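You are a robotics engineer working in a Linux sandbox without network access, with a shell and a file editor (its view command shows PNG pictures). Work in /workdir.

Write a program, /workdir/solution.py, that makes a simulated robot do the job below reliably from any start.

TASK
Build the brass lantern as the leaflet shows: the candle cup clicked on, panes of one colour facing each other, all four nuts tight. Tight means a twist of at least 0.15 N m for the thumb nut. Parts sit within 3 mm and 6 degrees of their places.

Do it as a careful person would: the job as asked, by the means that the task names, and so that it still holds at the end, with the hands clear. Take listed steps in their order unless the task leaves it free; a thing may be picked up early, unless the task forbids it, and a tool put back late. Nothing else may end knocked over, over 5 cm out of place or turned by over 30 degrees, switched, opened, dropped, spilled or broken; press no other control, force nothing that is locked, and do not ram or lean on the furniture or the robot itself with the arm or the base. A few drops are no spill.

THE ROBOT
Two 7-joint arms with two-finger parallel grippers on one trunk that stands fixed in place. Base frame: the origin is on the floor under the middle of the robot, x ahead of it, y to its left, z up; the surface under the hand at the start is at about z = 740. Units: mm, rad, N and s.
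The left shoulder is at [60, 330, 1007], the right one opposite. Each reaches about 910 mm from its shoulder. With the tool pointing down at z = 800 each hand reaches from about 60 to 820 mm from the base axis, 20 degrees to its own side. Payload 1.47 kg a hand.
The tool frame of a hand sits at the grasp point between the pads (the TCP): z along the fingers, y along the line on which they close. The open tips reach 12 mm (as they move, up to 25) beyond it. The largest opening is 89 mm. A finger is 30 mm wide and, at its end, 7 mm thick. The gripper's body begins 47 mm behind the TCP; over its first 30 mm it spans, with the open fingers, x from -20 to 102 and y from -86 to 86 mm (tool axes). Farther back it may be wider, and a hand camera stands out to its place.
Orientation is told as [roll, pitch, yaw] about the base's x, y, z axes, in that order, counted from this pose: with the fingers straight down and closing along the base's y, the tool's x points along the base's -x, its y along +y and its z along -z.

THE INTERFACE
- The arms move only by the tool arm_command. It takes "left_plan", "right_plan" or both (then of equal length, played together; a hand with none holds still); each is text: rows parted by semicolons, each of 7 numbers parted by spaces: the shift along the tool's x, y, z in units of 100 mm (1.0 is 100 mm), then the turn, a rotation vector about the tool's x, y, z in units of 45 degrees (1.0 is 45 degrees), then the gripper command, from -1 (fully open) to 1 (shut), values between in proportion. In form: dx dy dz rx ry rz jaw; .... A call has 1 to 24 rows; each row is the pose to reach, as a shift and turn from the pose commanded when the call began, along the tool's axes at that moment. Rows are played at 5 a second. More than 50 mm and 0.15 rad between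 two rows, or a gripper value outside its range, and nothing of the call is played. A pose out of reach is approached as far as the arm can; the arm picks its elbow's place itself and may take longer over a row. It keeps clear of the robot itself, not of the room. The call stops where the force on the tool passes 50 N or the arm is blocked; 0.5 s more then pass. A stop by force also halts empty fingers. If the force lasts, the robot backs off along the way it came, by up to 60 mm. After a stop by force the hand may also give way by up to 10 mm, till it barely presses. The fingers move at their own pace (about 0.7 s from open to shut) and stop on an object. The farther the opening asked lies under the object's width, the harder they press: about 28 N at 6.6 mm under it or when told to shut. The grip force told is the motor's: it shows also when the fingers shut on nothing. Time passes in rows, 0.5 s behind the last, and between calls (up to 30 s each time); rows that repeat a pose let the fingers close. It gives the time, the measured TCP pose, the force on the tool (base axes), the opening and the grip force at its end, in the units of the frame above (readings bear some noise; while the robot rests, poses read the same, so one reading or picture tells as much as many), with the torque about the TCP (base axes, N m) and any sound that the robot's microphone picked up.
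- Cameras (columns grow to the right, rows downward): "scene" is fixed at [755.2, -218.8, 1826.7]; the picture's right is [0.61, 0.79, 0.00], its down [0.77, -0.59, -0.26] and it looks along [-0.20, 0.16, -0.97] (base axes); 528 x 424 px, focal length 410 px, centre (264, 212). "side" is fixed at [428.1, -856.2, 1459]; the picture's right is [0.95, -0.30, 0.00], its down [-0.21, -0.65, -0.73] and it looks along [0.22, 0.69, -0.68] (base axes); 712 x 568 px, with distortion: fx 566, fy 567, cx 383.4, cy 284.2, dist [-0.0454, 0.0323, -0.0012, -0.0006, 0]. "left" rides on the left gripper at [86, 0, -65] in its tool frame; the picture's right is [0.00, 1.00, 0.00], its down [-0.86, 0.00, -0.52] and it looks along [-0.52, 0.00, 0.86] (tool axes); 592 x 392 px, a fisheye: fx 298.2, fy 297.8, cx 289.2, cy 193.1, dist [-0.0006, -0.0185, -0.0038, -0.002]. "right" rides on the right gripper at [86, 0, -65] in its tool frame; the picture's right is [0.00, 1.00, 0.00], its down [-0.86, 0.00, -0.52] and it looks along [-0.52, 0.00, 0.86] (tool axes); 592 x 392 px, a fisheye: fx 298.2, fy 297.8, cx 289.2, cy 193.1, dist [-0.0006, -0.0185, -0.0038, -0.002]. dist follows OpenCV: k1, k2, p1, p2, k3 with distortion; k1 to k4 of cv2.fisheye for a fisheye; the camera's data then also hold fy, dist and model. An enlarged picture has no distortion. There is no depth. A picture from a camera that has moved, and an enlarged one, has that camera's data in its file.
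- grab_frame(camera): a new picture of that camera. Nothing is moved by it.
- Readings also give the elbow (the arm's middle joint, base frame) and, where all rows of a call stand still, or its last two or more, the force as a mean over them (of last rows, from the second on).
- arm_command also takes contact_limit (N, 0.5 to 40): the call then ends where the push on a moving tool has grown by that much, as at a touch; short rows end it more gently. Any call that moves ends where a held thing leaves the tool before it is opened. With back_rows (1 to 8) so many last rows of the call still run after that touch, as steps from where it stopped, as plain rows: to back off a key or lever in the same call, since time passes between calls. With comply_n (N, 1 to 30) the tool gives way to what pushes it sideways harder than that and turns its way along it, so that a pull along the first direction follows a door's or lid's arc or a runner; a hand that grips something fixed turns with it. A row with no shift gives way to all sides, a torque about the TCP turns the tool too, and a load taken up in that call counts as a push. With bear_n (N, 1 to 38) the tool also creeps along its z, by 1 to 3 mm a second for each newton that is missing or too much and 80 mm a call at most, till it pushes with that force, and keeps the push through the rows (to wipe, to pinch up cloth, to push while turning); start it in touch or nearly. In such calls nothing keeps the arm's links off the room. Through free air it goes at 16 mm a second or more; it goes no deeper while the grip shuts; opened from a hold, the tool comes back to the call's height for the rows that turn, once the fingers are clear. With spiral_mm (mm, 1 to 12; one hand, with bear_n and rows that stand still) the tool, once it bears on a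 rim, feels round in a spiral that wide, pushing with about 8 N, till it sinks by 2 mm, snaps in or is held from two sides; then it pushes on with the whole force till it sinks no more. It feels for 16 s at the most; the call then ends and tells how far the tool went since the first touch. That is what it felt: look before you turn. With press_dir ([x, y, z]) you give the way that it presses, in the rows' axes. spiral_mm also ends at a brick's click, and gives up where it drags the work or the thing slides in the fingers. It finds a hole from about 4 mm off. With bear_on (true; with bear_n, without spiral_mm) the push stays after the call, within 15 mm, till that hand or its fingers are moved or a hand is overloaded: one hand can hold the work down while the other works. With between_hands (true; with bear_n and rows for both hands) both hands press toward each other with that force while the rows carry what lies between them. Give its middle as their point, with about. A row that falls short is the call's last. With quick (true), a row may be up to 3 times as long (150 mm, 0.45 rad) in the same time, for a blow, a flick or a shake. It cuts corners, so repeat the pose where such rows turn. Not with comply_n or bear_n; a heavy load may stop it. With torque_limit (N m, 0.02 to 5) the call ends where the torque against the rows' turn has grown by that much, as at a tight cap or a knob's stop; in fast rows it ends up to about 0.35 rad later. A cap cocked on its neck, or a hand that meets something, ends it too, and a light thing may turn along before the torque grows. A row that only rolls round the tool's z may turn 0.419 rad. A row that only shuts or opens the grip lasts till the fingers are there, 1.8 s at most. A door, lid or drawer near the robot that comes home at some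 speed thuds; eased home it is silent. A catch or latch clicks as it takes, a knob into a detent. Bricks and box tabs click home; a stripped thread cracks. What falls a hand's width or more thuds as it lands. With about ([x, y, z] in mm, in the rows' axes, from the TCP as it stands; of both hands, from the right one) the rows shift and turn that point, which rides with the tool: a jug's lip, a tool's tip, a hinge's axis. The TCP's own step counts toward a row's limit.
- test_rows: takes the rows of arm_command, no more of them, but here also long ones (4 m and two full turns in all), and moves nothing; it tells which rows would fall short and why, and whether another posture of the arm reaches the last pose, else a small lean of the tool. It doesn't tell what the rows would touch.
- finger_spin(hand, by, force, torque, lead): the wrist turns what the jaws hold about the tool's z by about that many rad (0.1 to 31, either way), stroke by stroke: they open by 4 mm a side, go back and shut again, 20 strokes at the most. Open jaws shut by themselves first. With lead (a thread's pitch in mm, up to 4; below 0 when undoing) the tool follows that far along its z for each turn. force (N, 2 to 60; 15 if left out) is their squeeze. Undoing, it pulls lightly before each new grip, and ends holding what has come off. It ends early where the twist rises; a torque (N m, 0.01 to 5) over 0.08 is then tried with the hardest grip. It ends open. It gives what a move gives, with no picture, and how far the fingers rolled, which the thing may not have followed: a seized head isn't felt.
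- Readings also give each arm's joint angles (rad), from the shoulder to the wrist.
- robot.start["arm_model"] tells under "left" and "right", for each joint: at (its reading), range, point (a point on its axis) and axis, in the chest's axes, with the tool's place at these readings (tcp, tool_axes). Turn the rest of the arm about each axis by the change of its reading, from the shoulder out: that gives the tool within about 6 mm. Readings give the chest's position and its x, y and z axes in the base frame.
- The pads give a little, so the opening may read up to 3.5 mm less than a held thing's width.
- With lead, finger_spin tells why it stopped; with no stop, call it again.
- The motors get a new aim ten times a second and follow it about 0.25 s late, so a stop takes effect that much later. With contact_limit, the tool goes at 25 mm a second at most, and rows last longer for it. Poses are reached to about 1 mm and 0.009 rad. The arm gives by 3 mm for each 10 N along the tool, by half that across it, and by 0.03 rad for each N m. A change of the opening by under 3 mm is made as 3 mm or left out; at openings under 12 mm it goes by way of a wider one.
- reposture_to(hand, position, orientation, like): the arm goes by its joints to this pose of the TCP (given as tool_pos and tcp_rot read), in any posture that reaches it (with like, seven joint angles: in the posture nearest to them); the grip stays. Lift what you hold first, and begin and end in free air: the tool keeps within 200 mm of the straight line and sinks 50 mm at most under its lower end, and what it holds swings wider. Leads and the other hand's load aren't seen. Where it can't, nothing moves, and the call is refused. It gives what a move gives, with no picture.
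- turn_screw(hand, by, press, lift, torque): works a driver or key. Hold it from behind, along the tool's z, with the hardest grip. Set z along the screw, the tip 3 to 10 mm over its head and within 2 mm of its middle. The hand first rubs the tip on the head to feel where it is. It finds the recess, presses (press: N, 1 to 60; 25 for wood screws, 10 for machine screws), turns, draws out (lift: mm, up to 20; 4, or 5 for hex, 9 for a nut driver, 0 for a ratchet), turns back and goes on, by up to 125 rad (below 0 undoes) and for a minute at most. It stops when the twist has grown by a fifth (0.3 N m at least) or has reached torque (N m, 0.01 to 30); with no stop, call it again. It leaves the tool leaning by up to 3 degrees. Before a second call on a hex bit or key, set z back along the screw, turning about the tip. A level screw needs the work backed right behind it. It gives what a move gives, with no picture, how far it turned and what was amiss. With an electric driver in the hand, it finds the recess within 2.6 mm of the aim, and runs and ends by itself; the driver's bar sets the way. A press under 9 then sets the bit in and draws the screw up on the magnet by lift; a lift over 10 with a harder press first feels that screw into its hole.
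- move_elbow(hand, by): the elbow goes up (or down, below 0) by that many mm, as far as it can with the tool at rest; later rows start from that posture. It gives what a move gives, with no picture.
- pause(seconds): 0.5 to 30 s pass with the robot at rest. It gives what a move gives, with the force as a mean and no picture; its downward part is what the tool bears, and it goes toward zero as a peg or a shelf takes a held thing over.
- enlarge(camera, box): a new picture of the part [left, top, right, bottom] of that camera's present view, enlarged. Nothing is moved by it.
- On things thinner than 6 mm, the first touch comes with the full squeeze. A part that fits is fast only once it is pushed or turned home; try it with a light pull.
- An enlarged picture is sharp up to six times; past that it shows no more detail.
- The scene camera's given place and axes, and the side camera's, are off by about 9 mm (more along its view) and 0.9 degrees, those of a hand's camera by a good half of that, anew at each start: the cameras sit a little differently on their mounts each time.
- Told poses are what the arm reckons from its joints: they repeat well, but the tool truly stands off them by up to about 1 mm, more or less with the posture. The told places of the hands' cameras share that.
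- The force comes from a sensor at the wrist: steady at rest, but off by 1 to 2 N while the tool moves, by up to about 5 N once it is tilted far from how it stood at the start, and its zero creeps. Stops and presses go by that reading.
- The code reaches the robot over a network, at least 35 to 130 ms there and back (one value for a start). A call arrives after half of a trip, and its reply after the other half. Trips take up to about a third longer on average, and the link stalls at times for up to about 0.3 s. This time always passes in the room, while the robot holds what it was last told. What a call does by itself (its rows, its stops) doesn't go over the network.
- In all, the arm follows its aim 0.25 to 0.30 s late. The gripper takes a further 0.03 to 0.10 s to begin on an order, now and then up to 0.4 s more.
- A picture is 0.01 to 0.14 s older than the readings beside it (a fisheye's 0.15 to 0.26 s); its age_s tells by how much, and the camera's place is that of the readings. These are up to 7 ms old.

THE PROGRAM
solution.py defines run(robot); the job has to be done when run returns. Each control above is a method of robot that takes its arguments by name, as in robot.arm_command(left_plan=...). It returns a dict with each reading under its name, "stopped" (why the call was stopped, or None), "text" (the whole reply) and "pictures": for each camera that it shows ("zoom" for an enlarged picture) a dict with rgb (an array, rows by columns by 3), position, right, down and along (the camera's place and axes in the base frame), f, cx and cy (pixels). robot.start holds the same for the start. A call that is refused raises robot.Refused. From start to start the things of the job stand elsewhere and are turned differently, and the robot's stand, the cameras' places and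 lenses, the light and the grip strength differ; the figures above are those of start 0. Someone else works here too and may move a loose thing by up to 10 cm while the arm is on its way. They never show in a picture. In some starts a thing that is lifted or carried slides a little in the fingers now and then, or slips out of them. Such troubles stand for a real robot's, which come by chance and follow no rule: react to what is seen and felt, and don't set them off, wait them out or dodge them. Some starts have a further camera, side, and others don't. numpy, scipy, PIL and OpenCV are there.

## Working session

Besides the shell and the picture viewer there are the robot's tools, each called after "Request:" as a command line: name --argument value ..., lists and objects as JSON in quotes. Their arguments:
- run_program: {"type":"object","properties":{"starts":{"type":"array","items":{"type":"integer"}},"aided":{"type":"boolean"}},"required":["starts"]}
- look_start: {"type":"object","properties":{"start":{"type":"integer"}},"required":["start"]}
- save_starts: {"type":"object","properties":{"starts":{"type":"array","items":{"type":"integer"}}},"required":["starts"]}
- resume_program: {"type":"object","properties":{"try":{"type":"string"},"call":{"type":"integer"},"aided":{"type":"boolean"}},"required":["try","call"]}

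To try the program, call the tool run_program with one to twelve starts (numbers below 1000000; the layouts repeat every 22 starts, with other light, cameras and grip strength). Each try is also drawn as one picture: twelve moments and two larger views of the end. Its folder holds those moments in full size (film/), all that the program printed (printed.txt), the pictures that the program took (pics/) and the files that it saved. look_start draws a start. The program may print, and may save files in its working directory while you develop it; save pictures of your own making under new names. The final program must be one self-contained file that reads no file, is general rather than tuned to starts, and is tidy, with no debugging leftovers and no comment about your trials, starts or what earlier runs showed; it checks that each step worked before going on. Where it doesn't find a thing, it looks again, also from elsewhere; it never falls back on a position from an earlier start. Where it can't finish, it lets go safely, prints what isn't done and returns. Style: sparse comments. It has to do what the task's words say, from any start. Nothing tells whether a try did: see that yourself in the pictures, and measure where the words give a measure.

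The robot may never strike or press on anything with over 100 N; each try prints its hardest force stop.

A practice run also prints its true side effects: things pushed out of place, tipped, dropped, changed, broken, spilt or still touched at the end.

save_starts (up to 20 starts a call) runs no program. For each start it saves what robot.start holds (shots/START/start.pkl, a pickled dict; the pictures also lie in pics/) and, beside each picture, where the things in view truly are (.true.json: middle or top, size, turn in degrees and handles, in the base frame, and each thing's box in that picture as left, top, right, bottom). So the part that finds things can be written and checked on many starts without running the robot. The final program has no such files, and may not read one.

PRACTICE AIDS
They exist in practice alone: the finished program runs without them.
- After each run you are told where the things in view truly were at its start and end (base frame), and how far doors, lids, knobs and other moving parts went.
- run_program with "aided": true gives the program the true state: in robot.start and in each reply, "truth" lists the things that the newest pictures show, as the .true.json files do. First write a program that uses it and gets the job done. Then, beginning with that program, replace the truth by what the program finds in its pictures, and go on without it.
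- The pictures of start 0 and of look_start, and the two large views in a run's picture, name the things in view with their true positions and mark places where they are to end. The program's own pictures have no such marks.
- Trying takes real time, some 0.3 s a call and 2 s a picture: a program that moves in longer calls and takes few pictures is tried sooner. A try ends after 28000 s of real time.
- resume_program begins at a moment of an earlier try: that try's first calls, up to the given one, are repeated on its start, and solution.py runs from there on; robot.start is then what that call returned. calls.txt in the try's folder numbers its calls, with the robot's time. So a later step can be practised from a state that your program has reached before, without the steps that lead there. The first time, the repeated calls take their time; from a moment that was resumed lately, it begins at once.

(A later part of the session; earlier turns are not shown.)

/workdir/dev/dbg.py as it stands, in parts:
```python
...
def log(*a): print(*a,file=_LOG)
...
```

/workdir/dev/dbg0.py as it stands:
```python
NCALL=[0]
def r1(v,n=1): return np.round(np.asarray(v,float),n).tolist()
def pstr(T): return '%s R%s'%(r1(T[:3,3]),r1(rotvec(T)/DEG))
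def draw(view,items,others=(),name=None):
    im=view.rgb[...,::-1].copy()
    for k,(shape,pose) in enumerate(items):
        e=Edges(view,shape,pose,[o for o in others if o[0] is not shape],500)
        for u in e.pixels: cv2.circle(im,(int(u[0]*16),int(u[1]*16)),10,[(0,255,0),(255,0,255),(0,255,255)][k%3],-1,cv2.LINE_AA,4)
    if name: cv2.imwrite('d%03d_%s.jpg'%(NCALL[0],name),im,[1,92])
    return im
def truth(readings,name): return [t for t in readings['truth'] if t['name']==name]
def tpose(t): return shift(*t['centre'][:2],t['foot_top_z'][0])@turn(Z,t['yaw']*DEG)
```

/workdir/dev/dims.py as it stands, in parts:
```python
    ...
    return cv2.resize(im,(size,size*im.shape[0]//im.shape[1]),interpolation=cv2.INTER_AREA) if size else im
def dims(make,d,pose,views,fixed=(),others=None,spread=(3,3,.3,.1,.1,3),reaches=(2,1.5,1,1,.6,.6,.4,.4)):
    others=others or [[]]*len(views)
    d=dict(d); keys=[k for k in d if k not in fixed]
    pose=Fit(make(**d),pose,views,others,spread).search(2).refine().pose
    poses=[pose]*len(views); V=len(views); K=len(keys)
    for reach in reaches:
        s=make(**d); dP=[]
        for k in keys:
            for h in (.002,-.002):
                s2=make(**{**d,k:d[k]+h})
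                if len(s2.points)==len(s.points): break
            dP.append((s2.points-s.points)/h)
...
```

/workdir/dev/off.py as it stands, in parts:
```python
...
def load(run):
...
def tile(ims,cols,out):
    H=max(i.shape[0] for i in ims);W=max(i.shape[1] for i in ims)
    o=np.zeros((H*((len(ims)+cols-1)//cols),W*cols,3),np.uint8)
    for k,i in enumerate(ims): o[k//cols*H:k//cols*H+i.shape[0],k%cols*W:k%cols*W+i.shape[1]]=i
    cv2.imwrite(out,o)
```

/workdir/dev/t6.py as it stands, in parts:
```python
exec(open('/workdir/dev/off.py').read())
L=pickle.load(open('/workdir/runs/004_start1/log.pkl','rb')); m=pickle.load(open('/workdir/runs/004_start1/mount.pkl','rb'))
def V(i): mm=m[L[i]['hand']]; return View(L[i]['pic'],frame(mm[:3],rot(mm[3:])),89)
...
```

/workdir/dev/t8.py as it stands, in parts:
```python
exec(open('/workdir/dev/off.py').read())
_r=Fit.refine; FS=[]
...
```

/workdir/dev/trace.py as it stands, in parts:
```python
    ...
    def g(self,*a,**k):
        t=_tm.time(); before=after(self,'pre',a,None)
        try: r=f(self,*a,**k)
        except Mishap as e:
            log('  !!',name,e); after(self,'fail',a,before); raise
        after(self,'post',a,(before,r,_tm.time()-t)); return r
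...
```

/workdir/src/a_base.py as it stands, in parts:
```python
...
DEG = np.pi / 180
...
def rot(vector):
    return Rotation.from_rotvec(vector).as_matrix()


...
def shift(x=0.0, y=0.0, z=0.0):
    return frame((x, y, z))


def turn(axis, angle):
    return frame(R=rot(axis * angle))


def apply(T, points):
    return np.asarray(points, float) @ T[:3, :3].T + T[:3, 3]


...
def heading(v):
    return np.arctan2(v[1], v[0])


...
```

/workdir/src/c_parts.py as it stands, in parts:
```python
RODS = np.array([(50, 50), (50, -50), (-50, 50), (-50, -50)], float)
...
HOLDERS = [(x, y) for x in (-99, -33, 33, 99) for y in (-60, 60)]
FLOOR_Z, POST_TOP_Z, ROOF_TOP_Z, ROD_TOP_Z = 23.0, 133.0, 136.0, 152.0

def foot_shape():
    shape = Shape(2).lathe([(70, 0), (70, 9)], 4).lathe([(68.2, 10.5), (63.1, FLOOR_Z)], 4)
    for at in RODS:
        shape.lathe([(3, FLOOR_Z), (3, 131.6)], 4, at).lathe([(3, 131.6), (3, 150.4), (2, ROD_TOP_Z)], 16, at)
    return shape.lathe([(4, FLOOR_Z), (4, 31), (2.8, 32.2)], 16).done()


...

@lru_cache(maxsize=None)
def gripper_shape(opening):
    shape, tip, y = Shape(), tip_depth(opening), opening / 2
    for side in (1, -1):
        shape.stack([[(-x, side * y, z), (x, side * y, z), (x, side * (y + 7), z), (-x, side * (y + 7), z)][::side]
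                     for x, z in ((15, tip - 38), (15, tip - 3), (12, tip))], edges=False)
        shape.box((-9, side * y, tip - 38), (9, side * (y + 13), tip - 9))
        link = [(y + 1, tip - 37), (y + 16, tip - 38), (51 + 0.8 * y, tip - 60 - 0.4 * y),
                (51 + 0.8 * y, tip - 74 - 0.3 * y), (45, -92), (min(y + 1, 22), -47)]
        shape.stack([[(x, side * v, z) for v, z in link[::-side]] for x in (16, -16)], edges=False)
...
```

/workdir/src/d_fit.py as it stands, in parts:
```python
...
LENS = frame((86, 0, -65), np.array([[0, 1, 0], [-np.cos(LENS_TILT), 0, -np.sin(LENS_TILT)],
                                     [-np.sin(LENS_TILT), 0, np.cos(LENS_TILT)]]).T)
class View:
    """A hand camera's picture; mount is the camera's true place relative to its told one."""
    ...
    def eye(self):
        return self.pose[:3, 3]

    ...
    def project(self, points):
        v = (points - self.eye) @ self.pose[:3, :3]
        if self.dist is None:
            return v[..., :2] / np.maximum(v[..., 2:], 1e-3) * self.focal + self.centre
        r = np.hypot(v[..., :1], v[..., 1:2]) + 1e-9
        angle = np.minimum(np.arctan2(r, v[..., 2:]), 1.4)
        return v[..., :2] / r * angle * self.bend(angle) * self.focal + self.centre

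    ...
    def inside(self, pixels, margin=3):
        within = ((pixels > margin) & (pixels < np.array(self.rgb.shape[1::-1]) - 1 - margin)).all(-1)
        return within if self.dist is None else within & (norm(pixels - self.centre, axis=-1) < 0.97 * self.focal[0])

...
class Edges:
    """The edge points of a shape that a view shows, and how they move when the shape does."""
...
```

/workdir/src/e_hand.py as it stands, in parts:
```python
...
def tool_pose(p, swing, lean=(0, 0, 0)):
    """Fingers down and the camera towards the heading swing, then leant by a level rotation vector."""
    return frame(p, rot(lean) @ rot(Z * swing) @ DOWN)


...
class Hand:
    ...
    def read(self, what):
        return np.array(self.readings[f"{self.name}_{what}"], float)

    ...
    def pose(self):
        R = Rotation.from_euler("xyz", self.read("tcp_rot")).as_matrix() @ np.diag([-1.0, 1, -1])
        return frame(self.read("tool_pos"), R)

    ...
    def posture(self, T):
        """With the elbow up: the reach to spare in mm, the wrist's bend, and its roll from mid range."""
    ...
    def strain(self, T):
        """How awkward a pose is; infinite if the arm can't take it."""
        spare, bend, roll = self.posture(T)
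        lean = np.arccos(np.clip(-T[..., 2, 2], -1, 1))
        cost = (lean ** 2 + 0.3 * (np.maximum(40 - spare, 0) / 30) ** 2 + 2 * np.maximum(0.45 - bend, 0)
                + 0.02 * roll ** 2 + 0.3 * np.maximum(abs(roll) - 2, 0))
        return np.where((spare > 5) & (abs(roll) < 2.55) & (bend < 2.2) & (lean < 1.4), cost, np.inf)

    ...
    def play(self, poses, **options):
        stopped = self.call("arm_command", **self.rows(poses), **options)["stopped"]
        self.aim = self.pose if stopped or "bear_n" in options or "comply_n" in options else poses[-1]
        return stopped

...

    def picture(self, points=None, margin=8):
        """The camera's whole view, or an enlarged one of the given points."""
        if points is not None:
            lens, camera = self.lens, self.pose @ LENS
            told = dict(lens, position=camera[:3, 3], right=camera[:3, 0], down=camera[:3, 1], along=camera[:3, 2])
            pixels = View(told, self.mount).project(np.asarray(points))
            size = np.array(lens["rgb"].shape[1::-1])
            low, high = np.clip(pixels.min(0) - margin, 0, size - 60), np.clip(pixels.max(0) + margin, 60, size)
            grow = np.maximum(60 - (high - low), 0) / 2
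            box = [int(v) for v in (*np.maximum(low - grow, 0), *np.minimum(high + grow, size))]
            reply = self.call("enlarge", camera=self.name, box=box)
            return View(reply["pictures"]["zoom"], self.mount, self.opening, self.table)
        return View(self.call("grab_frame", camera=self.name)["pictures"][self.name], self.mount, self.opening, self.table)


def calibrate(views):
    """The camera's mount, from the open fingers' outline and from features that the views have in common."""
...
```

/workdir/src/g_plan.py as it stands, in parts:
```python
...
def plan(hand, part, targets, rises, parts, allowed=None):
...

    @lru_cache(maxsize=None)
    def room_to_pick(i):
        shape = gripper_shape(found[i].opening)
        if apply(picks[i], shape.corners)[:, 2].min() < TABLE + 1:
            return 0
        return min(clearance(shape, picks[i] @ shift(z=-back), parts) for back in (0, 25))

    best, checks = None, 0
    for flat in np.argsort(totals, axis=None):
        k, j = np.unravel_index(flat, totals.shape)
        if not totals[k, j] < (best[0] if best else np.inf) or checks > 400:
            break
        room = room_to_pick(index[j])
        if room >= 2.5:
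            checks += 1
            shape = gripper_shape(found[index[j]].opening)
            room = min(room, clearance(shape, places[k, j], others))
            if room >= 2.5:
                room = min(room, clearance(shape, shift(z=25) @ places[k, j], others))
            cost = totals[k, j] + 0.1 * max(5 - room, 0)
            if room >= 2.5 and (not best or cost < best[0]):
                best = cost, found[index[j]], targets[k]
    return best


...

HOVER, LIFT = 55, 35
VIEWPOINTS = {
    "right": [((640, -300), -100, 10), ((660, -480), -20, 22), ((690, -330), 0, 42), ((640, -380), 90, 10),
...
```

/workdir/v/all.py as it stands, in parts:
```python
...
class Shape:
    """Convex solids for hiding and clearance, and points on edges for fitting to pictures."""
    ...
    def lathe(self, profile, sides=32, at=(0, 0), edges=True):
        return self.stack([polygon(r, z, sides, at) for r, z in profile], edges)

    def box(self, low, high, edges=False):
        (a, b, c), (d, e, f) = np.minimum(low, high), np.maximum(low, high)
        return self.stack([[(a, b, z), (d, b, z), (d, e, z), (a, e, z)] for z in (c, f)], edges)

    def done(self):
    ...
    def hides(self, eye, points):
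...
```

```bash
cd /workdir; cat dev/d1.py; tail -20 dev/dims.py; python3 - <<'E'
import pickle
L=pickle.load(open('runs/004_start1/log.pkl','rb'))
print([(i,l['tag'],l['hand'][0],l['pic'].get('model','z')[0],l['opening'][l['hand']]) for i,l in enumerate(L)])
E
```

```text
exec(open('/workdir/dev/dims.py').read())
L=pickle.load(open('runs/004_start1/log.pkl','rb')); M=pickle.load(open('runs/004_start1/mount.pkl','rb'))
V=[View(l['pic'],frame(M[l['hand']][:3],rot(M[l['hand']][3:]))) for l in L]
C4=[(50,50),(-50,50),(-50,-50),(50,-50)]
def foot(a,za,b,zb,c,zc,rod,zr,rt,zt,rc,top,rs,zs,rs2,zs2,p):
    s=Shape(2); s.lathe([(a,1.),(a,za)],4); s.lathe([(b,zb),(c,zc)],4)
    for at in np.array(C4)*p/50:
        s.lathe([(rod,zc),(rod,zr)],4,at); s.lathe([(rt,zr),(rt,zt),(rc,top)],16,at)
    return s.lathe([(rs,zc),(rs,zs),(rs2,zs2)],16).done()
def cup(r,h,r2,h2,ri,ri2,hi):
    s=Shape().lathe([(r,0),(r,h)]).lathe([(r2,h),(r2,h2)]); s.loop(polygon(ri,h2),Z); return s.done()
def candle(r,h,r2,h2): return Shape().lathe([(r,1.5),(r,h),(r2,h2)]).done()
def nut(rn,hn,rh,hh,rc,hc,rt): return Shape().lathe([(rn,0),(rn,hn)]).lathe([(rh,hn),(rh,hh)]).lathe([(rc,hh),(rt,hc)]).done()
def ring(r,h,ri):
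    s=Shape().lathe([(r,0),(r,h)]); s.loop(polygon(ri,h),Z); return s.done()
def roof(a,t,rh,p,rd,hd,r1,r2,r3,rk,hk0,hk,top):
    s=Shape(2).lathe([(a,0),(a,t)],4)
    for at in np.array(C4)*p/50: s.loop(polygon(rh,t,16,at),Z)
    s.stack([polygon(r,z,12)@rot(Z*15*DEG) for r,z in [(rd,t),(rd,hd),(r1,26),(r2,36),(r3,44)]])
    return s.lathe([(rk,hk0),(rk,hk),(1,top)]).done()
ims=[]
def go(make,d,pose,idx,show,**k):
    s,P=dims(make,d,pose,[V[i] for i in idx],**k)
    for i in show: ims.append(draw(V[i],[(s,P[idx.index(i)])],size=530))
go(foot,dict(a=70,za=5,b=68,zb=6,c=64,zc=20,rod=3,zr=130,rt=3,zt=151,rc=2,top=152,rs=3.7,zs=27,rs2=2.6,zs2=28,p=50),shift(692,-4,740)@turn(Z,44*DEG),[7,9,10,11,13,14,15,16,36],[13,14,16],fixed=('top',))
go(cup,dict(r=19,h=8,r2=14,h2=27,ri=12.2,ri2=11,hi=1),shift(544,-155,749),[24,27],[24],fixed=('h2','ri2','hi'),spread=(3,3,.3,.1,.1,0))
go(candle,dict(r=10.5,h=53,r2=9,h2=55),shift(605,-163,749),[28,25,22,20],[28],spread=(3,3,.01,.1,.1,0))
go(nut,dict(rn=7,hn=12,rh=12,hh=24,rc=11,hc=32,rt=1),shift(548,-283,761)@turn(X,-90*DEG),[23,26],[23,26],spread=(6,6,1,2,0,4))
go(roof,dict(a=64,t=3,rh=4,p=50,rd=34,hd=16,r1=30,r2=22,r3=11,rk=11,hk0=44,hk=66,top=74),shift(682,-357,749)@turn(Z,-113*DEG),[18,20,21,17,19],[20,21],fixed=('top',))
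tile(ims,3,'v/a.png')
                if len(s2.points)==len(s.points): break
            dP.append((s2.points-s.points)/h)
        dP=np.array(dP); A=[];b=[];w=[]
        for i,v in enumerate(views):
            e=Edges(v,s,poses[i],others[i],1500); off,tr=e.offsets(reach); nz=.4+.25*reach*e.scale
            m=(e.across[:,:,None]*e.motion(frame(apply(poses[i],s.middle)))).sum(1)
            g=(e.across[:,:,None]*e.rate).sum(1)@poses[i][:3,:3]
            J=np.zeros((len(off),K+6+6*V)); J[:,:K]=(dP[:,e.index]*g).sum(2).T; J[:,K:K+6]=m; J[:,K+6+6*i:K+12+6*i]=m
            A.append(J/nz);b.append(off/nz);w.append(tr)
        A=np.vstack(A);b=np.concatenate(b);w=np.concatenate(w)
        pr=np.r_[[.5]*K,np.array(spread)*[1,1,1,DEG,DEG,DEG]+1e-6,np.tile([.6,.6,.6,.002,.002,.002],V)]
        x=np.zeros(len(pr))
        for _ in range(8):
            W=w/(1+(b-A@x)**2/2)**2; N=A.T@(A*W[:,None])+np.diag(pr**-2.); x=np.linalg.solve(N,A.T@(W*b))
        for k,dx in zip(keys,x): d[k]+=dx
        for i in range(V):
            t=x[K:K+6]+x[K+6+6*i:K+12+6*i]; c=frame(apply(poses[i],s.middle)); poses[i]=c@frame(t[:3],rot(t[3:]))@inv(c)@poses[i]
    sd=np.sqrt(np.diag(inv(N)))
    print(make.__name__,{k:'%.2f(%.2f)'%(d[k],e) for k,e in zip(keys,sd)}); print('  ',[ (np.round(p[:3,3],1).tolist(),float(round(heading(p[:3,0])/DEG,1))) for p in poses[:3]])
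    return make(**d),poses
[(0, 'ba', 'r', 'f', 88.8), (1, 'ba', 'r', 'f', 88.8), (2, 'ba', 'r', 'f', 88.8), (3, 'ba', 'r', 'f', 88.8), (4, 'ba', 'r', 'f', 88.8), (5, 'ba', 'r', 'f', 88.8), (6, 'ba', 'r', 'f', 88.8), (7, 'foot', 'r', 'z', 88.8), (8, 'ba', 'r', 'f', 88.8), (9, 'foot', 'r', 'z', 88.8), (10, 'tip', 'r', 'z', 88.8), (11, 'stud', 'r', 'z', 88.8), (12, 'ba', 'r', 'f', 88.8), (13, 'foot', 'r', 'z', 88.8), (14, 'tip', 'r', 'z', 88.8), (15, 'stud', 'r', 'z', 88.8), (16, 'corner', 'r', 'z', 88.8), (17, 'ba', 'r', 'f', 88.8), (18, 'roof', 'r', 'z', 88.8), (19, 'ba', 'r', 'f', 88.8), (20, 'roof', 'r', 'z', 88.8), (21, 'roof', 'r', 'z', 88.8), (22, 'ba', 'r', 'f', 88.8), (23, 'nut', 'r', 'z', 88.8), (24, 'cup', 'r', 'z', 88.8), (25, 'ba', 'r', 'f', 88.8), (26, 'nut', 'r', 'z', 88.8), (27, 'cup', 'r', 'z', 88.8), (28, 'candle', 'r', 'z', 88.8), (29, 'ba', 'l', 'f', 88.8), (30, 'ba', 'l', 'f', 88.8), (31, 'ba', 'l', 'f', 88.8), (32, 'ba', 'l', 'f', 88.8), (33, 'ba', 'l', 'f', 88.8), (34, 'ba', 'l', 'f', 88.8), (35, 'ba', 'l', 'f', 88.8), (36, 'foot', 'l', 'z', 88.8), (37, 'ba', 'l', 'f', 88.8), (38, 'panel', 'l', 'z', 88.8), (39, 'pane', 'l', 'z', 88.8), (40, 'panel', 'l', 'z', 88.8), (41, 'ba', 'l', 'f', 88.8), (42, 'panel', 'l', 'z', 88.8), (43, 'pane', 'l', 'z', 88.8), (44, 'gripper', 'l', 'z', 88.8), (45, 'gripper', 'l', 'z', 88.8), (46, 'gripper', 'l', 'z', 88.8), (47, 'gripper', 'l', 'z', 88.8), (48, 'gripper', 'l', 'f', 88.8), (49, 'gripper', 'l', 'z', 88.8), (50, 'own', 'r', 'z', 0.0), (51, 'gripper', 'l', 'z', 88.8), (52, 'own', 'r', 'z', 22.1), (53, 'gripper', 'l', 'z', 88.8), (54, 'own', 'r', 'z', 44.7), (55, 'gripper', 'l', 'z', 88.8), (56, 'own', 'r', 'z', 66.8), (57, 'gripper', 'l', 'z', 88.8), (58, 'own', 'r', 'z', 88.8)]
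```

```bash
cd /workdir; cat > dev/d3.py <<'E'
exec(open('/workdir/dev/off.py').read())
s=open('/workdir/dev/dims.py').read(); exec(s[s.index('def dims'):])
L=pickle.load(open('/workdir/runs/004_start1/log.pkl','rb'))
M={h:calibrate([View(l['pic'],np.eye(4)) for l in L[:38] if l['hand']==h and l['tag']=='ba'][:9]) for h in('left','right')}
print({h:pstr(M[h]) for h in M}); pickle.dump(M,open('/workdir/runs/004_start1/mount2.pkl','wb'))
V=[View(l['pic'],M[l['hand']]) for l in L]
C4=[(50,50),(-50,50),(-50,-50),(50,-50)]
def foot(a,z0,za,b,zb,c,zc,rod,zr,rt,zt,rc,top,rs,zs,rs2,zs2,p):
    s=Shape(2); s.lathe([(a,z0),(a,za)],4); s.lathe([(b,zb),(c,zc)],4)
    for at in np.array(C4)*p/50:
        s.lathe([(rod,zc),(rod,zr)],4,at); s.lathe([(rt,zr),(rt,zt),(rc,top)],16,at)
    return s.lathe([(rs,zc),(rs,zs),(rs2,zs2)],16).done()
ims=[]
idx=[7,9,10,11,13,14,15,16,36]
for fixed,spread in ((('top',),(3,3,3,.1,.1,3)),(('top','p'),(3,3,3,.1,.1,3))):
  s,P=dims(foot,dict(a=70,z0=0,za=9,b=68.2,zb=10.5,c=63.1,zc=23.5,rod=3,zr=131.6,rt=3,zt=150.4,rc=2,top=152,rs=4,zs=31,rs2=2.8,zs2=32.2,p=50),shift(692,-4,740)@turn(Z,44*DEG),[V[i] for i in idx],fixed=fixed,spread=spread)
def draw2(view,shape,pose):
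    im=view.rgb[...,::-1].copy()
    for u in Edges(view,shape,pose,[],900).pixels: cv2.circle(im,(int(u[0]*16),int(u[1]*16)),10,(0,255,0),-1,cv2.LINE_AA,4)
    return im
tile([draw2(V[i],s,P[idx.index(i)]) for i in (10,14,15,16)],2,'a.png')
E
python3 dev/d3.py
```

```text
{'left': '[-1.2, -0.4, -5.5] R[-0.1, -0.4, -0.0]', 'right': '[1.4, 2.2, -7.1] R[-0.0, 0.1, -0.1]'}Traceback (most recent call last):
  File "/workdir/dev/d3.py", line 16, in <module>
    s,P=dims(foot,dict(a=70,z0=0,za=9,b=68.2,zb=10.5,c=63.1,zc=23.5,rod=3,zr=131.6,rt=3,zt=150.4,rc=2,top=152,rs=4,zs=31,rs2=2.8,zs2=32.2,p=50),shift(692,-4,740)@turn(Z,44*DEG),[V[i] for i in idx],fixed=fixed,spread=spread)
        ~~~~^^^^^^^^^^^^^^^^^^^^^^^^^^^^^^^^^^^^^^^^^^^^^^^^^^^^^^^^^^^^^^^^^^^^^^^^^^^^^^^^^^^^^^^^^^^^^^^^^^^^^^^^^^^^^^^^^^^^^^^^^^^^^^^^^^^^^^^^^^^^^^^^^^^^^^^^^^^^^^^^^^^^^^^^^^^^^^^^^^^^^^^^^^^^^^^^^^^^^^^^^^^^^^^^^^^
  File "<string>", line 4, in dims
  File "/workdir/v/all.py", line 446, in search
    edges = self.edges(160)
  File "/workdir/v/all.py", line 440, in edges
    found = [Edges(view, self.shape, self.pose, self.others, most) for view in self.views]
             ~~~~~^^^^^^^^^^^^^^^^^^^^^^^^^^^^^^^^^^^^^^^^^^^^^^^^
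  File "/workdir/v/all.py", line 381, in __init__
    for other, where in [*view.fingers, *others]:
        ^^^^^^^^^^^^
ValueError: not enough values to unpack (expected 2, got 0)
```

View /workdir/v/a.png

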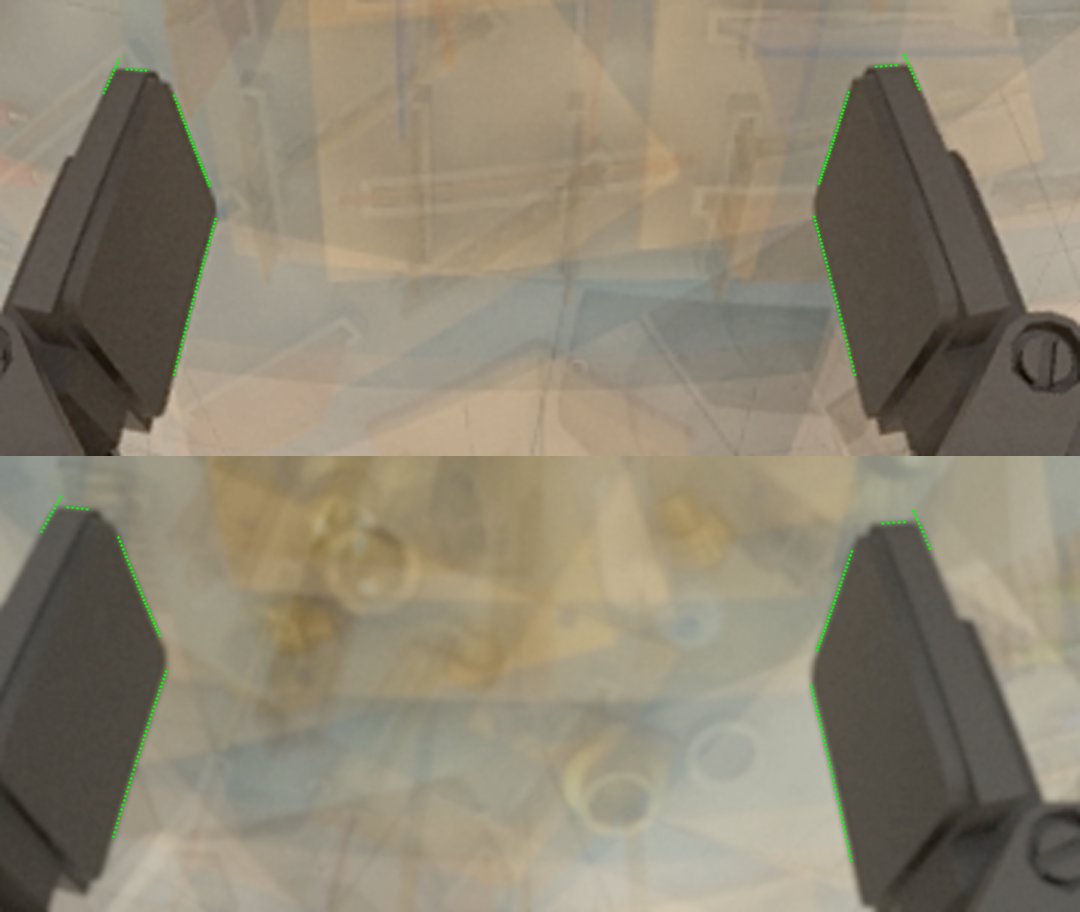

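```bash
cd /workdir; sed -i 's/pose=Fit(make(\*\*d),pose,views,others,spread)/pose=Fit(make(**d),pose,views,[],spread)/' dev/dims.py; python3 dev/d3.py
```

```text
{'left': '[-1.2, -0.4, -5.5] R[-0.1, -0.4, -0.0]', 'right': '[1.4, 2.2, -7.1] R[-0.0, 0.1, -0.1]'}Traceback (most recent call last):
  File "/workdir/dev/d3.py", line 16, in <module>
    s,P=dims(foot,dict(a=70,z0=0,za=9,b=68.2,zb=10.5,c=63.1,zc=23.5,rod=3,zr=131.6,rt=3,zt=150.4,rc=2,top=152,rs=4,zs=31,rs2=2.8,zs2=32.2,p=50),shift(692,-4,740)@turn(Z,44*DEG),[V[i] for i in idx],fixed=fixed,spread=spread)
        ~~~~^^^^^^^^^^^^^^^^^^^^^^^^^^^^^^^^^^^^^^^^^^^^^^^^^^^^^^^^^^^^^^^^^^^^^^^^^^^^^^^^^^^^^^^^^^^^^^^^^^^^^^^^^^^^^^^^^^^^^^^^^^^^^^^^^^^^^^^^^^^^^^^^^^^^^^^^^^^^^^^^^^^^^^^^^^^^^^^^^^^^^^^^^^^^^^^^^^^^^^^^^^^^^^^^^^^
  File "<string>", line 12, in dims
ValueError: operands could not be broadcast together with shapes (3120,3) (3121,3) 
```

View /workdir/v/a.png

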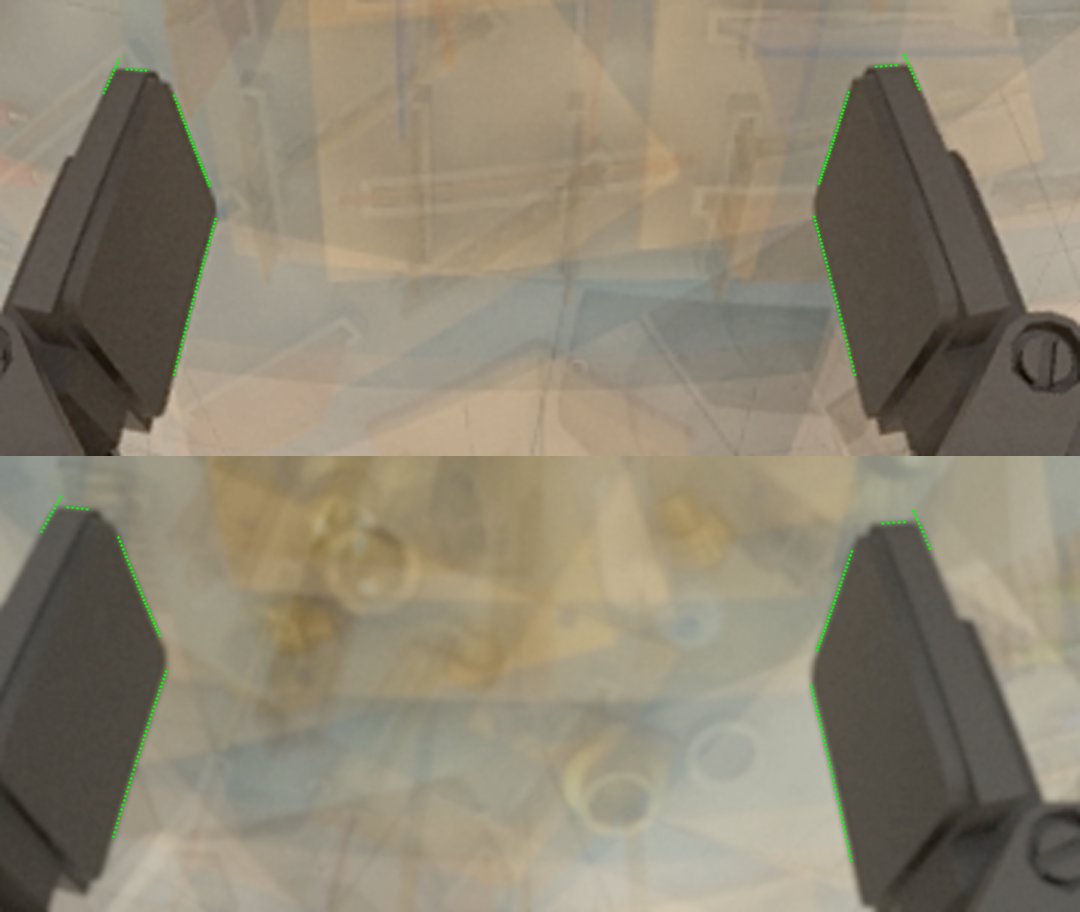

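```bash
cd /workdir; sed -i 's/dict(a=70,z0=0,za=9,b=68.2,zb=10.5,c=63.1,zc=23.5,rod=3,zr=131.6,rt=3,zt=150.4,rc=2,top=152,rs=4,zs=31,rs2=2.8,zs2=32.2,p=50)/dict(a=70.03,z0=0.02,za=9.07,b=68.23,zb=10.51,c=63.13,zc=23.53,rod=3.01,zr=131.61,rt=3.02,zt=150.43,rc=2.03,top=152,rs=4.02,zs=31.03,rs2=2.83,zs2=32.21,p=50)/' dev/d3.py; python3 dev/d3.py
```

```text
{'left': '[-1.2, -0.4, -5.5] R[-0.1, -0.4, -0.0]', 'right': '[1.4, 2.2, -7.1] R[-0.0, 0.1, -0.1]'}
foot {'a': '70.30(0.09)', 'z0': '2.48(0.23)', 'za': '8.37(0.19)', 'b': '68.50(0.09)', 'zb': '11.34(0.19)', 'c': '63.41(0.08)', 'zc': '23.21(0.17)', 'rod': '3.03(0.01)', 'zr': '131.64(0.06)', 'rt': '3.03(0.01)', 'zt': '150.43(0.05)', 'rc': '2.03(0.01)', 'rs': '4.09(0.02)', 'zs': '31.07(0.18)', 'rs2': '2.84(0.03)', 'zs2': '32.27(0.18)', 'p': '50.30(0.07)'}
   [([692.1, -4.0, 739.8], 43.9), ([692.7, -4.0, 740.2], 43.9), ([692.6, -4.3, 741.0], 43.9)]
foot {'a': '69.89(0.02)', 'z0': '3.33(0.17)', 'za': '9.19(0.11)', 'b': '68.10(0.02)', 'zb': '12.16(0.11)', 'c': '63.04(0.02)', 'zc': '23.95(0.09)', 'rod': '3.01(0.01)', 'zr': '131.76(0.05)', 'rt': '3.01(0.01)', 'zt': '150.44(0.05)', 'rc': '2.02(0.01)', 'rs': '4.07(0.02)', 'zs': '31.76(0.13)', 'rs2': '2.82(0.03)', 'zs2': '32.95(0.13)'}
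   [([692.1, -4.2, 741.0], 43.9), ([692.1, -4.5, 741.3], 43.9), ([692.0, -4.7, 742.1], 43.9)]
```

```bash
cd /workdir; python3 - <<'E'
def sub(p,*pairs):
    s=open(p).read()
    for a,b in pairs:
        assert s.count(a)==1,(p,a,s.count(a))
        s=s.replace(a,b)
    open(p,'w').write(s)
sub('src/c_parts.py',
("= 23.0, 133.0, 136.0, 152.0","= 24.0, 134.0, 137.0, 152.0"),
("lathe([(70, 0), (70, 9)], 4).lathe([(68.2, 10.5), (63.1, FLOOR_Z)], 4)","lathe([(69.9, 3.2), (69.9, 9.2)], 4).lathe([(68.1, 12.1), (63, FLOOR_Z)], 4)\n    shape.box((-60, -60, 0), (60, 60, 12))"),
("(3, 131.6)], 4, at).lathe([(3, 131.6)","(3, 131.8)], 4, at).lathe([(3, 131.8)"),
("(4, 31), (2.8, 32.2)","(4, 31.8), (2.8, 33)"))
sub('src/e_hand.py',
('''        self.aim = self.pose if stopped or "bear_n" in options or "comply_n" in options else poses[-1]
''','''        astray = norm(self.pose[:3, 3] - poses[-1][:3, 3]) > 3 + norm(self.read("force"))
        self.aim = self.pose if stopped or astray else poses[-1]
'''),
('''    def picture(self, points=None, margin=8):
        """The camera's whole view, or an enlarged one of the given points."""
        if points is not None:
            lens, camera = self.lens, self.pose @ LENS
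            told = dict(lens, position=camera[:3, 3], right=camera[:3, 0], down=camera[:3, 1], along=camera[:3, 2])
            pixels = View(told, self.mount).project(np.asarray(points))
            size = np.array(lens["rgb"].shape[1::-1])
''','''    def outlook(self, T):
        """The view from a tool pose, for its geometry only."""
        right, down, along, position = (T @ LENS)[:3].T
        return View(dict(self.lens, position=position, right=right, down=down, along=along), self.mount)

    def picture(self, points=None, margin=8):
        """The camera's whole view, or an enlarged one of the given points."""
        if points is not None:
            pixels = self.outlook(self.pose).project(np.asarray(points))
            size = np.array(self.lens["rgb"].shape[1::-1])
'''))
sub('src/g_plan.py',
('''    best, checks = None, 0
''','''    @lru_cache(maxsize=None)
    def hidden(i):
        eye = (picks[i] @ shift(z=-HOVER) @ LENS)[:3, 3]
        points = apply(part.pose, part.shape.points[::len(part.shape.points) // 40])
        return np.any([other.shape.hides(*(apply(inv(other.pose), p) for p in (eye, points))) for other in others
                       if norm(other.middle - part.middle) < 200] + [np.zeros(len(points))], 0).mean()

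    best, checks = None, 0
'''),
('''            cost = totals[k, j] + 0.1 * max(5 - room, 0)
''','''            cost = totals[k, j] + 0.1 * max(5 - room, 0) + 1.5 * max(hidden(index[j]) - 0.3, 0)
'''),
('''HOVER, LIFT = 55, 35
''','''def lookouts(hand, foot):
    """Tool poses on the hand's own side from which its camera sees the lantern and what is held over it."""
    middle = foot[:3, 3] + 140 * Z
    scene = apply(foot, [(x, y, z) for x, y in 1.3 * RODS for z in (0, 230)])
    found = []
    for around, rise, swing, lean in product(range(70, 141, 10), (25, 35), range(-90, 91, 30), (55, 65, 75)):
        out = rot(Z * hand.side * around * DEG) @ X
        T = tool_pose((0, 0, 0), heading(-out) + swing * DEG, np.cross(Z, out) * lean * DEG)
        T[:3, 3] = middle + 400 * (np.cos(rise * DEG) * out + np.sin(rise * DEG) * Z) - (T @ LENS)[:3, 3]
        view = hand.outlook(T)
        pixels = view.project(scene)
        if view.inside(pixels, 10).all() and pixels[:, 1].max() < 255:
            found.append(T)
    return np.array(found)


HOVER, LIFT = 55, 35
'''))
E
cat > dev/t9.py <<'E'
exec(open('/workdir/dev/off.py').read())
st=pickle.load(open('/workdir/shots/1/start.pkl','rb'))
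class R: start=st
for n in('left','right'):
  h=Hand(R,n,dict(st))
  for fy in(-50,60):
    t=time.time(); L=lookouts(h,shift(570,fy,740)); c=h.strain(L); print(n,fy,len(L),time.time()-t)
    az=np.round(np.array([heading((T@LENS)[:3,3]-[570,fy,0]) for T in L])/DEG)
    for a in np.unique(az):
        i=np.flatnonzero(az==a); i=i[c[i].argmin()]; T=L[i]; g=apply(T,gripper_shape(30).corners)
        print('  ',a,'%.2f'%c[i],r1(T[:3,3]),r1(T[:3,2],2),r1(h.posture(T),2),'zmin %.0f'%g[:,2].min(),'dmin %.0f'%norm(g[:,:2]-[570,fy],axis=1).min(),'flange',r1(T[:3,3]-247*T[:3,2],0))
E
python3 dev/t9.py
```

```text
left -50 24 0.052735090255737305
   70.0 1.76 [626.8, 231.7, 1020.7] [-0.33, -0.91, -0.26] [39.12, 1.99, -1.55] zmin 985 dmin 260 flange [708.0, 456.0, 1085.0]
   80.0 1.77 [577.0, 237.3, 1020.7] [-0.17, -0.95, -0.26] [119.07, 1.8, -1.68] zmin 985 dmin 260 flange [618.0, 472.0, 1085.0]
   90.0 1.77 [527.0, 234.2, 1020.7] [-0.0, -0.97, -0.26] [202.74, 1.64, -1.74] zmin 985 dmin 260 flange [527.0, 473.0, 1085.0]
   100.0 1.77 [478.3, 222.4, 1020.7] [0.17, -0.95, -0.26] [288.24, 1.5, -1.75] zmin 985 dmin 260 flange [437.0, 457.0, 1085.0]
   110.0 1.77 [432.4, 202.3, 1020.7] [0.33, -0.91, -0.26] [373.46, 1.34, -1.7] zmin 985 dmin 260 flange [351.0, 427.0, 1085.0]
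   120.0 1.76 [390.7, 174.6, 1020.7] [0.48, -0.84, -0.26] [452.69, 1.05, -1.57] zmin 985 dmin 260 flange [271.0, 381.0, 1085.0]
   130.0 1.82 [385.4, 170.0, 1009.5] [0.62, -0.74, -0.26] [483.39, 0.67, -2.08] zmin 980 dmin 261 flange [232.0, 353.0, 1073.0]
   140.0 2.19 [350.0, 134.6, 1009.5] [0.74, -0.62, -0.26] [482.59, 0.3, -2.23] zmin 980 dmin 261 flange [167.0, 288.0, 1073.0]
left 60 24 0.04859805107116699
   70.0 inf [707.6, 312.3, 1020.7] [-0.33, -0.91, -0.26] [-54.66, 2.19, -2.39] zmin 985 dmin 260 flange [789.0, 537.0, 1085.0]
   80.0 1.77 [577.0, 347.3, 1020.7] [-0.17, -0.95, -0.26] [79.51, 1.98, -1.69] zmin 985 dmin 260 flange [618.0, 582.0, 1085.0]
   90.0 1.78 [527.0, 344.2, 1020.7] [-0.0, -0.97, -0.26] [157.93, 1.83, -1.76] zmin 985 dmin 260 flange [527.0, 583.0, 1085.0]
   100.0 1.78 [478.3, 332.4, 1020.7] [0.17, -0.95, -0.26] [239.92, 1.7, -1.79] zmin 985 dmin 260 flange [437.0, 567.0, 1085.0]
   110.0 1.78 [432.4, 312.3, 1020.7] [0.33, -0.91, -0.26] [324.6, 1.59, -1.78] zmin 985 dmin 260 flange [351.0, 537.0, 1085.0]
   120.0 1.77 [390.7, 284.6, 1020.7] [0.48, -0.84, -0.26] [411.5, 1.49, -1.69] zmin 985 dmin 260 flange [271.0, 491.0, 1085.0]
   130.0 1.75 [354.4, 250.0, 1020.7] [0.62, -0.74, -0.26] [500.92, 1.3, -1.42] zmin 985 dmin 260 flange [201.0, 433.0, 1085.0]
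   140.0 1.71 [324.7, 209.7, 1020.7] [0.74, -0.62, -0.26] [599.8, 1.06, 0.01] zmin 985 dmin 260 flange [142.0, 363.0, 1085.0]
right -50 24 0.04844856262207031
   -140.0 1.71 [324.7, -199.7, 1020.7] [0.74, 0.62, -0.26] [596.75, 0.97, -0.14] zmin 985 dmin 260 flange [142.0, -353.0, 1085.0]
   -130.0 1.75 [354.4, -240.0, 1020.7] [0.62, 0.74, -0.26] [506.27, 1.23, 1.39] zmin 985 dmin 260 flange [201.0, -423.0, 1085.0]
   -120.0 1.77 [390.7, -274.6, 1020.7] [0.48, 0.84, -0.26] [417.26, 1.46, 1.68] zmin 985 dmin 260 flange [271.0, -481.0, 1085.0]
   -110.0 1.78 [432.4, -302.3, 1020.7] [0.33, 0.91, -0.26] [330.2, 1.57, 1.77] zmin 985 dmin 260 flange [351.0, -527.0, 1085.0]
   -100.0 1.78 [478.3, -322.4, 1020.7] [0.17, 0.95, -0.26] [245.17, 1.68, 1.79] zmin 985 dmin 260 flange [437.0, -557.0, 1085.0]
   -90.0 1.78 [527.0, -334.2, 1020.7] [-0.0, 0.97, -0.26] [162.7, 1.81, 1.76] zmin 985 dmin 260 flange [527.0, -573.0, 1085.0]
   -80.0 1.77 [577.0, -337.3, 1020.7] [-0.17, 0.95, -0.26] [83.71, 1.97, 1.69] zmin 985 dmin 260 flange [618.0, -572.0, 1085.0]
   -70.0 2.05 [626.8, -331.7, 1020.7] [-0.33, 0.91, -0.26] [10.54, 2.19, 1.48] zmin 985 dmin 260 flange [708.0, -556.0, 1085.0]
right 60 24 0.04803633689880371
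   -140.0 2.27 [350.0, -124.6, 1009.5] [0.74, 0.62, -0.26] [470.53, 0.28, 2.39] zmin 980 dmin 261 flange [167.0, -278.0, 1073.0]
   -130.0 1.83 [385.4, -160.0, 1009.5] [0.62, 0.74, -0.26] [480.21, 0.62, 2.1] zmin 980 dmin 261 flange [232.0, -343.0, 1073.0]
   -120.0 1.76 [390.7, -164.6, 1020.7] [0.48, 0.84, -0.26] [452.97, 1.0, 1.57] zmin 985 dmin 260 flange [271.0, -371.0, 1085.0]
   -110.0 1.77 [432.4, -192.3, 1020.7] [0.33, 0.91, -0.26] [375.96, 1.31, 1.7] zmin 985 dmin 260 flange [351.0, -417.0, 1085.0]
   -100.0 1.77 [478.3, -212.4, 1020.7] [0.17, 0.95, -0.26] [291.24, 1.48, 1.74] zmin 985 dmin 260 flange [437.0, -447.0, 1085.0]
   -90.0 1.77 [527.0, -224.2, 1020.7] [-0.0, 0.97, -0.26] [205.68, 1.62, 1.73] zmin 985 dmin 260 flange [527.0, -463.0, 1085.0]
   -80.0 1.77 [577.0, -227.3, 1020.7] [-0.17, 0.95, -0.26] [121.71, 1.78, 1.68] zmin 985 dmin 260 flange [618.0, -462.0, 1085.0]
   -70.0 1.76 [626.8, -221.7, 1020.7] [-0.33, 0.91, -0.26] [41.27, 1.98, 1.56] zmin 985 dmin 260 flange [708.0, -446.0, 1085.0]
```

```bash
cd /workdir; cat > dev/ed.py <<'E'
def sub(p,*pairs):
    p='/workdir/'+p; s=open(p).read()
    for a,b in pairs:
        assert s.count(a)==1,(p,a,s.count(a))
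        s=s.replace(a,b)
    open(p,'w').write(s)
def between(p,a,b,new):
    p='/workdir/'+p; s=open(p).read(); i=s.index(a); j=s.index(b,i) if b else len(s)
    open(p,'w').write(s[:i]+new+s[j:])
E
python3 - <<'E'
exec(open('dev/ed.py').read())
sub('src/g_plan.py',("product(range(70, 141, 10), (25, 35), range(-90, 91, 30), (55, 65, 75))","product(range(70, 131, 10), (30, 40), range(-90, 91, 15), (50, 60, 70))"),
("middle + 400 *","middle + 420 *"),("pixels[:, 1].max() < 255","pixels[:, 1].max() < 270"),("view.inside(pixels, 10)","view.inside(pixels, 5)"))
E
python3 dev/t9.py
```

```text
left -50 62 0.07747006416320801
   70.0 1.52 [609.1, 235.3, 1070.6] [-0.32, -0.88, -0.34] [44.9, 2.0, -1.24] zmin 1037 dmin 259 flange [689.0, 453.0, 1155.0]
   80.0 1.53 [559.0, 237.7, 1070.6] [-0.16, -0.93, -0.34] [123.7, 1.8, -1.33] zmin 1037 dmin 259 flange [599.0, 466.0, 1155.0]
   90.0 1.20 [570.0, 258.4, 1043.0] [-0.0, -0.87, -0.5] [150.51, 1.56, -2.07] zmin 1019 dmin 281 flange [570.0, 472.0, 1166.0]
   100.0 1.51 [448.8, 208.2, 1087.3] [0.16, -0.93, -0.34] [293.5, 1.5, -0.99] zmin 1051 dmin 255 flange [409.0, 437.0, 1172.0]
   110.0 1.51 [405.8, 183.3, 1087.3] [0.32, -0.88, -0.34] [370.49, 1.29, -0.85] zmin 1051 dmin 255 flange [326.0, 401.0, 1172.0]
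   120.0 1.51 [376.6, 163.3, 1070.6] [0.47, -0.81, -0.34] [438.18, 0.93, -0.95] zmin 1037 dmin 259 flange [261.0, 364.0, 1155.0]
   130.0 1.55 [383.5, 172.2, 1046.9] [0.6, -0.72, -0.34] [467.11, 0.57, -1.71] zmin 1025 dmin 263 flange [234.0, 350.0, 1131.0]
left 60 62 0.07782196998596191
   70.0 inf [683.6, 372.0, 987.0] [-0.32, -0.88, -0.34] [-47.95, 2.23, -1.98] zmin 965 dmin 305 flange [763.0, 590.0, 1071.0]
   80.0 1.53 [559.0, 347.7, 1070.6] [-0.16, -0.93, -0.34] [84.24, 2.0, -1.36] zmin 1037 dmin 259 flange [599.0, 576.0, 1155.0]
   90.0 1.23 [570.0, 368.4, 1043.0] [-0.0, -0.87, -0.5] [110.16, 1.75, -2.13] zmin 1019 dmin 281 flange [570.0, 582.0, 1166.0]
   100.0 1.52 [448.8, 318.2, 1087.3] [0.16, -0.93, -0.34] [247.55, 1.74, -1.09] zmin 1051 dmin 255 flange [409.0, 547.0, 1172.0]
   110.0 1.51 [405.8, 293.3, 1087.3] [0.32, -0.88, -0.34] [326.54, 1.64, -1.01] zmin 1051 dmin 255 flange [326.0, 511.0, 1172.0]
   120.0 1.52 [376.6, 273.3, 1070.6] [0.47, -0.81, -0.34] [401.01, 1.5, -1.17] zmin 1037 dmin 259 flange [261.0, 474.0, 1155.0]
   130.0 1.51 [342.5, 236.5, 1070.6] [0.6, -0.72, -0.34] [477.74, 1.27, -0.81] zmin 1037 dmin 259 flange [193.0, 414.0, 1155.0]
right -50 62 0.07552099227905273
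   -130.0 1.50 [342.5, -226.5, 1070.6] [0.6, 0.72, -0.34] [482.64, 1.18, 0.76] zmin 1037 dmin 259 flange [193.0, -404.0, 1155.0]
   -120.0 1.52 [376.6, -263.3, 1070.6] [0.47, 0.81, -0.34] [406.26, 1.47, 1.15] zmin 1037 dmin 259 flange [261.0, -464.0, 1155.0]
   -110.0 1.51 [405.8, -283.3, 1087.3] [0.32, 0.88, -0.34] [331.74, 1.61, 1.0] zmin 1051 dmin 255 flange [326.0, -501.0, 1172.0]
   -100.0 1.52 [448.8, -308.2, 1087.3] [0.16, 0.93, -0.34] [252.61, 1.72, 1.09] zmin 1051 dmin 255 flange [409.0, -537.0, 1172.0]
   -90.0 1.23 [570.0, -358.4, 1043.0] [-0.0, 0.87, -0.5] [114.47, 1.73, 2.13] zmin 1019 dmin 281 flange [570.0, -572.0, 1166.0]
   -80.0 1.53 [559.0, -337.7, 1070.6] [-0.16, 0.93, -0.34] [88.43, 1.98, 1.36] zmin 1037 dmin 259 flange [599.0, -566.0, 1155.0]
   -70.0 1.72 [609.1, -335.3, 1070.6] [-0.32, 0.88, -0.34] [15.75, 2.2, 1.2] zmin 1037 dmin 259 flange [689.0, -553.0, 1155.0]
right 60 62 0.07622027397155762
   -130.0 1.55 [383.5, -162.2, 1046.9] [0.6, 0.72, -0.34] [465.01, 0.51, 1.71] zmin 1025 dmin 263 flange [234.0, -340.0, 1131.0]
   -120.0 1.51 [376.6, -153.3, 1070.6] [0.47, 0.81, -0.34] [438.41, 0.86, 0.93] zmin 1037 dmin 259 flange [261.0, -354.0, 1155.0]
   -110.0 1.51 [405.8, -173.3, 1087.3] [0.32, 0.88, -0.34] [372.49, 1.25, 0.84] zmin 1051 dmin 255 flange [326.0, -391.0, 1172.0]
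   -100.0 1.51 [448.8, -198.2, 1087.3] [0.16, 0.93, -0.34] [296.24, 1.47, 0.98] zmin 1051 dmin 255 flange [409.0, -427.0, 1172.0]
   -90.0 1.20 [570.0, -248.4, 1043.0] [-0.0, 0.87, -0.5] [153.17, 1.54, 2.06] zmin 1019 dmin 281 flange [570.0, -462.0, 1166.0]
   -80.0 1.53 [559.0, -227.7, 1070.6] [-0.16, 0.93, -0.34] [126.32, 1.78, 1.32] zmin 1037 dmin 259 flange [599.0, -456.0, 1155.0]
   -70.0 1.52 [609.1, -225.3, 1070.6] [-0.32, 0.88, -0.34] [47.08, 1.98, 1.24] zmin 1037 dmin 259 flange [689.0, -443.0, 1155.0]
```

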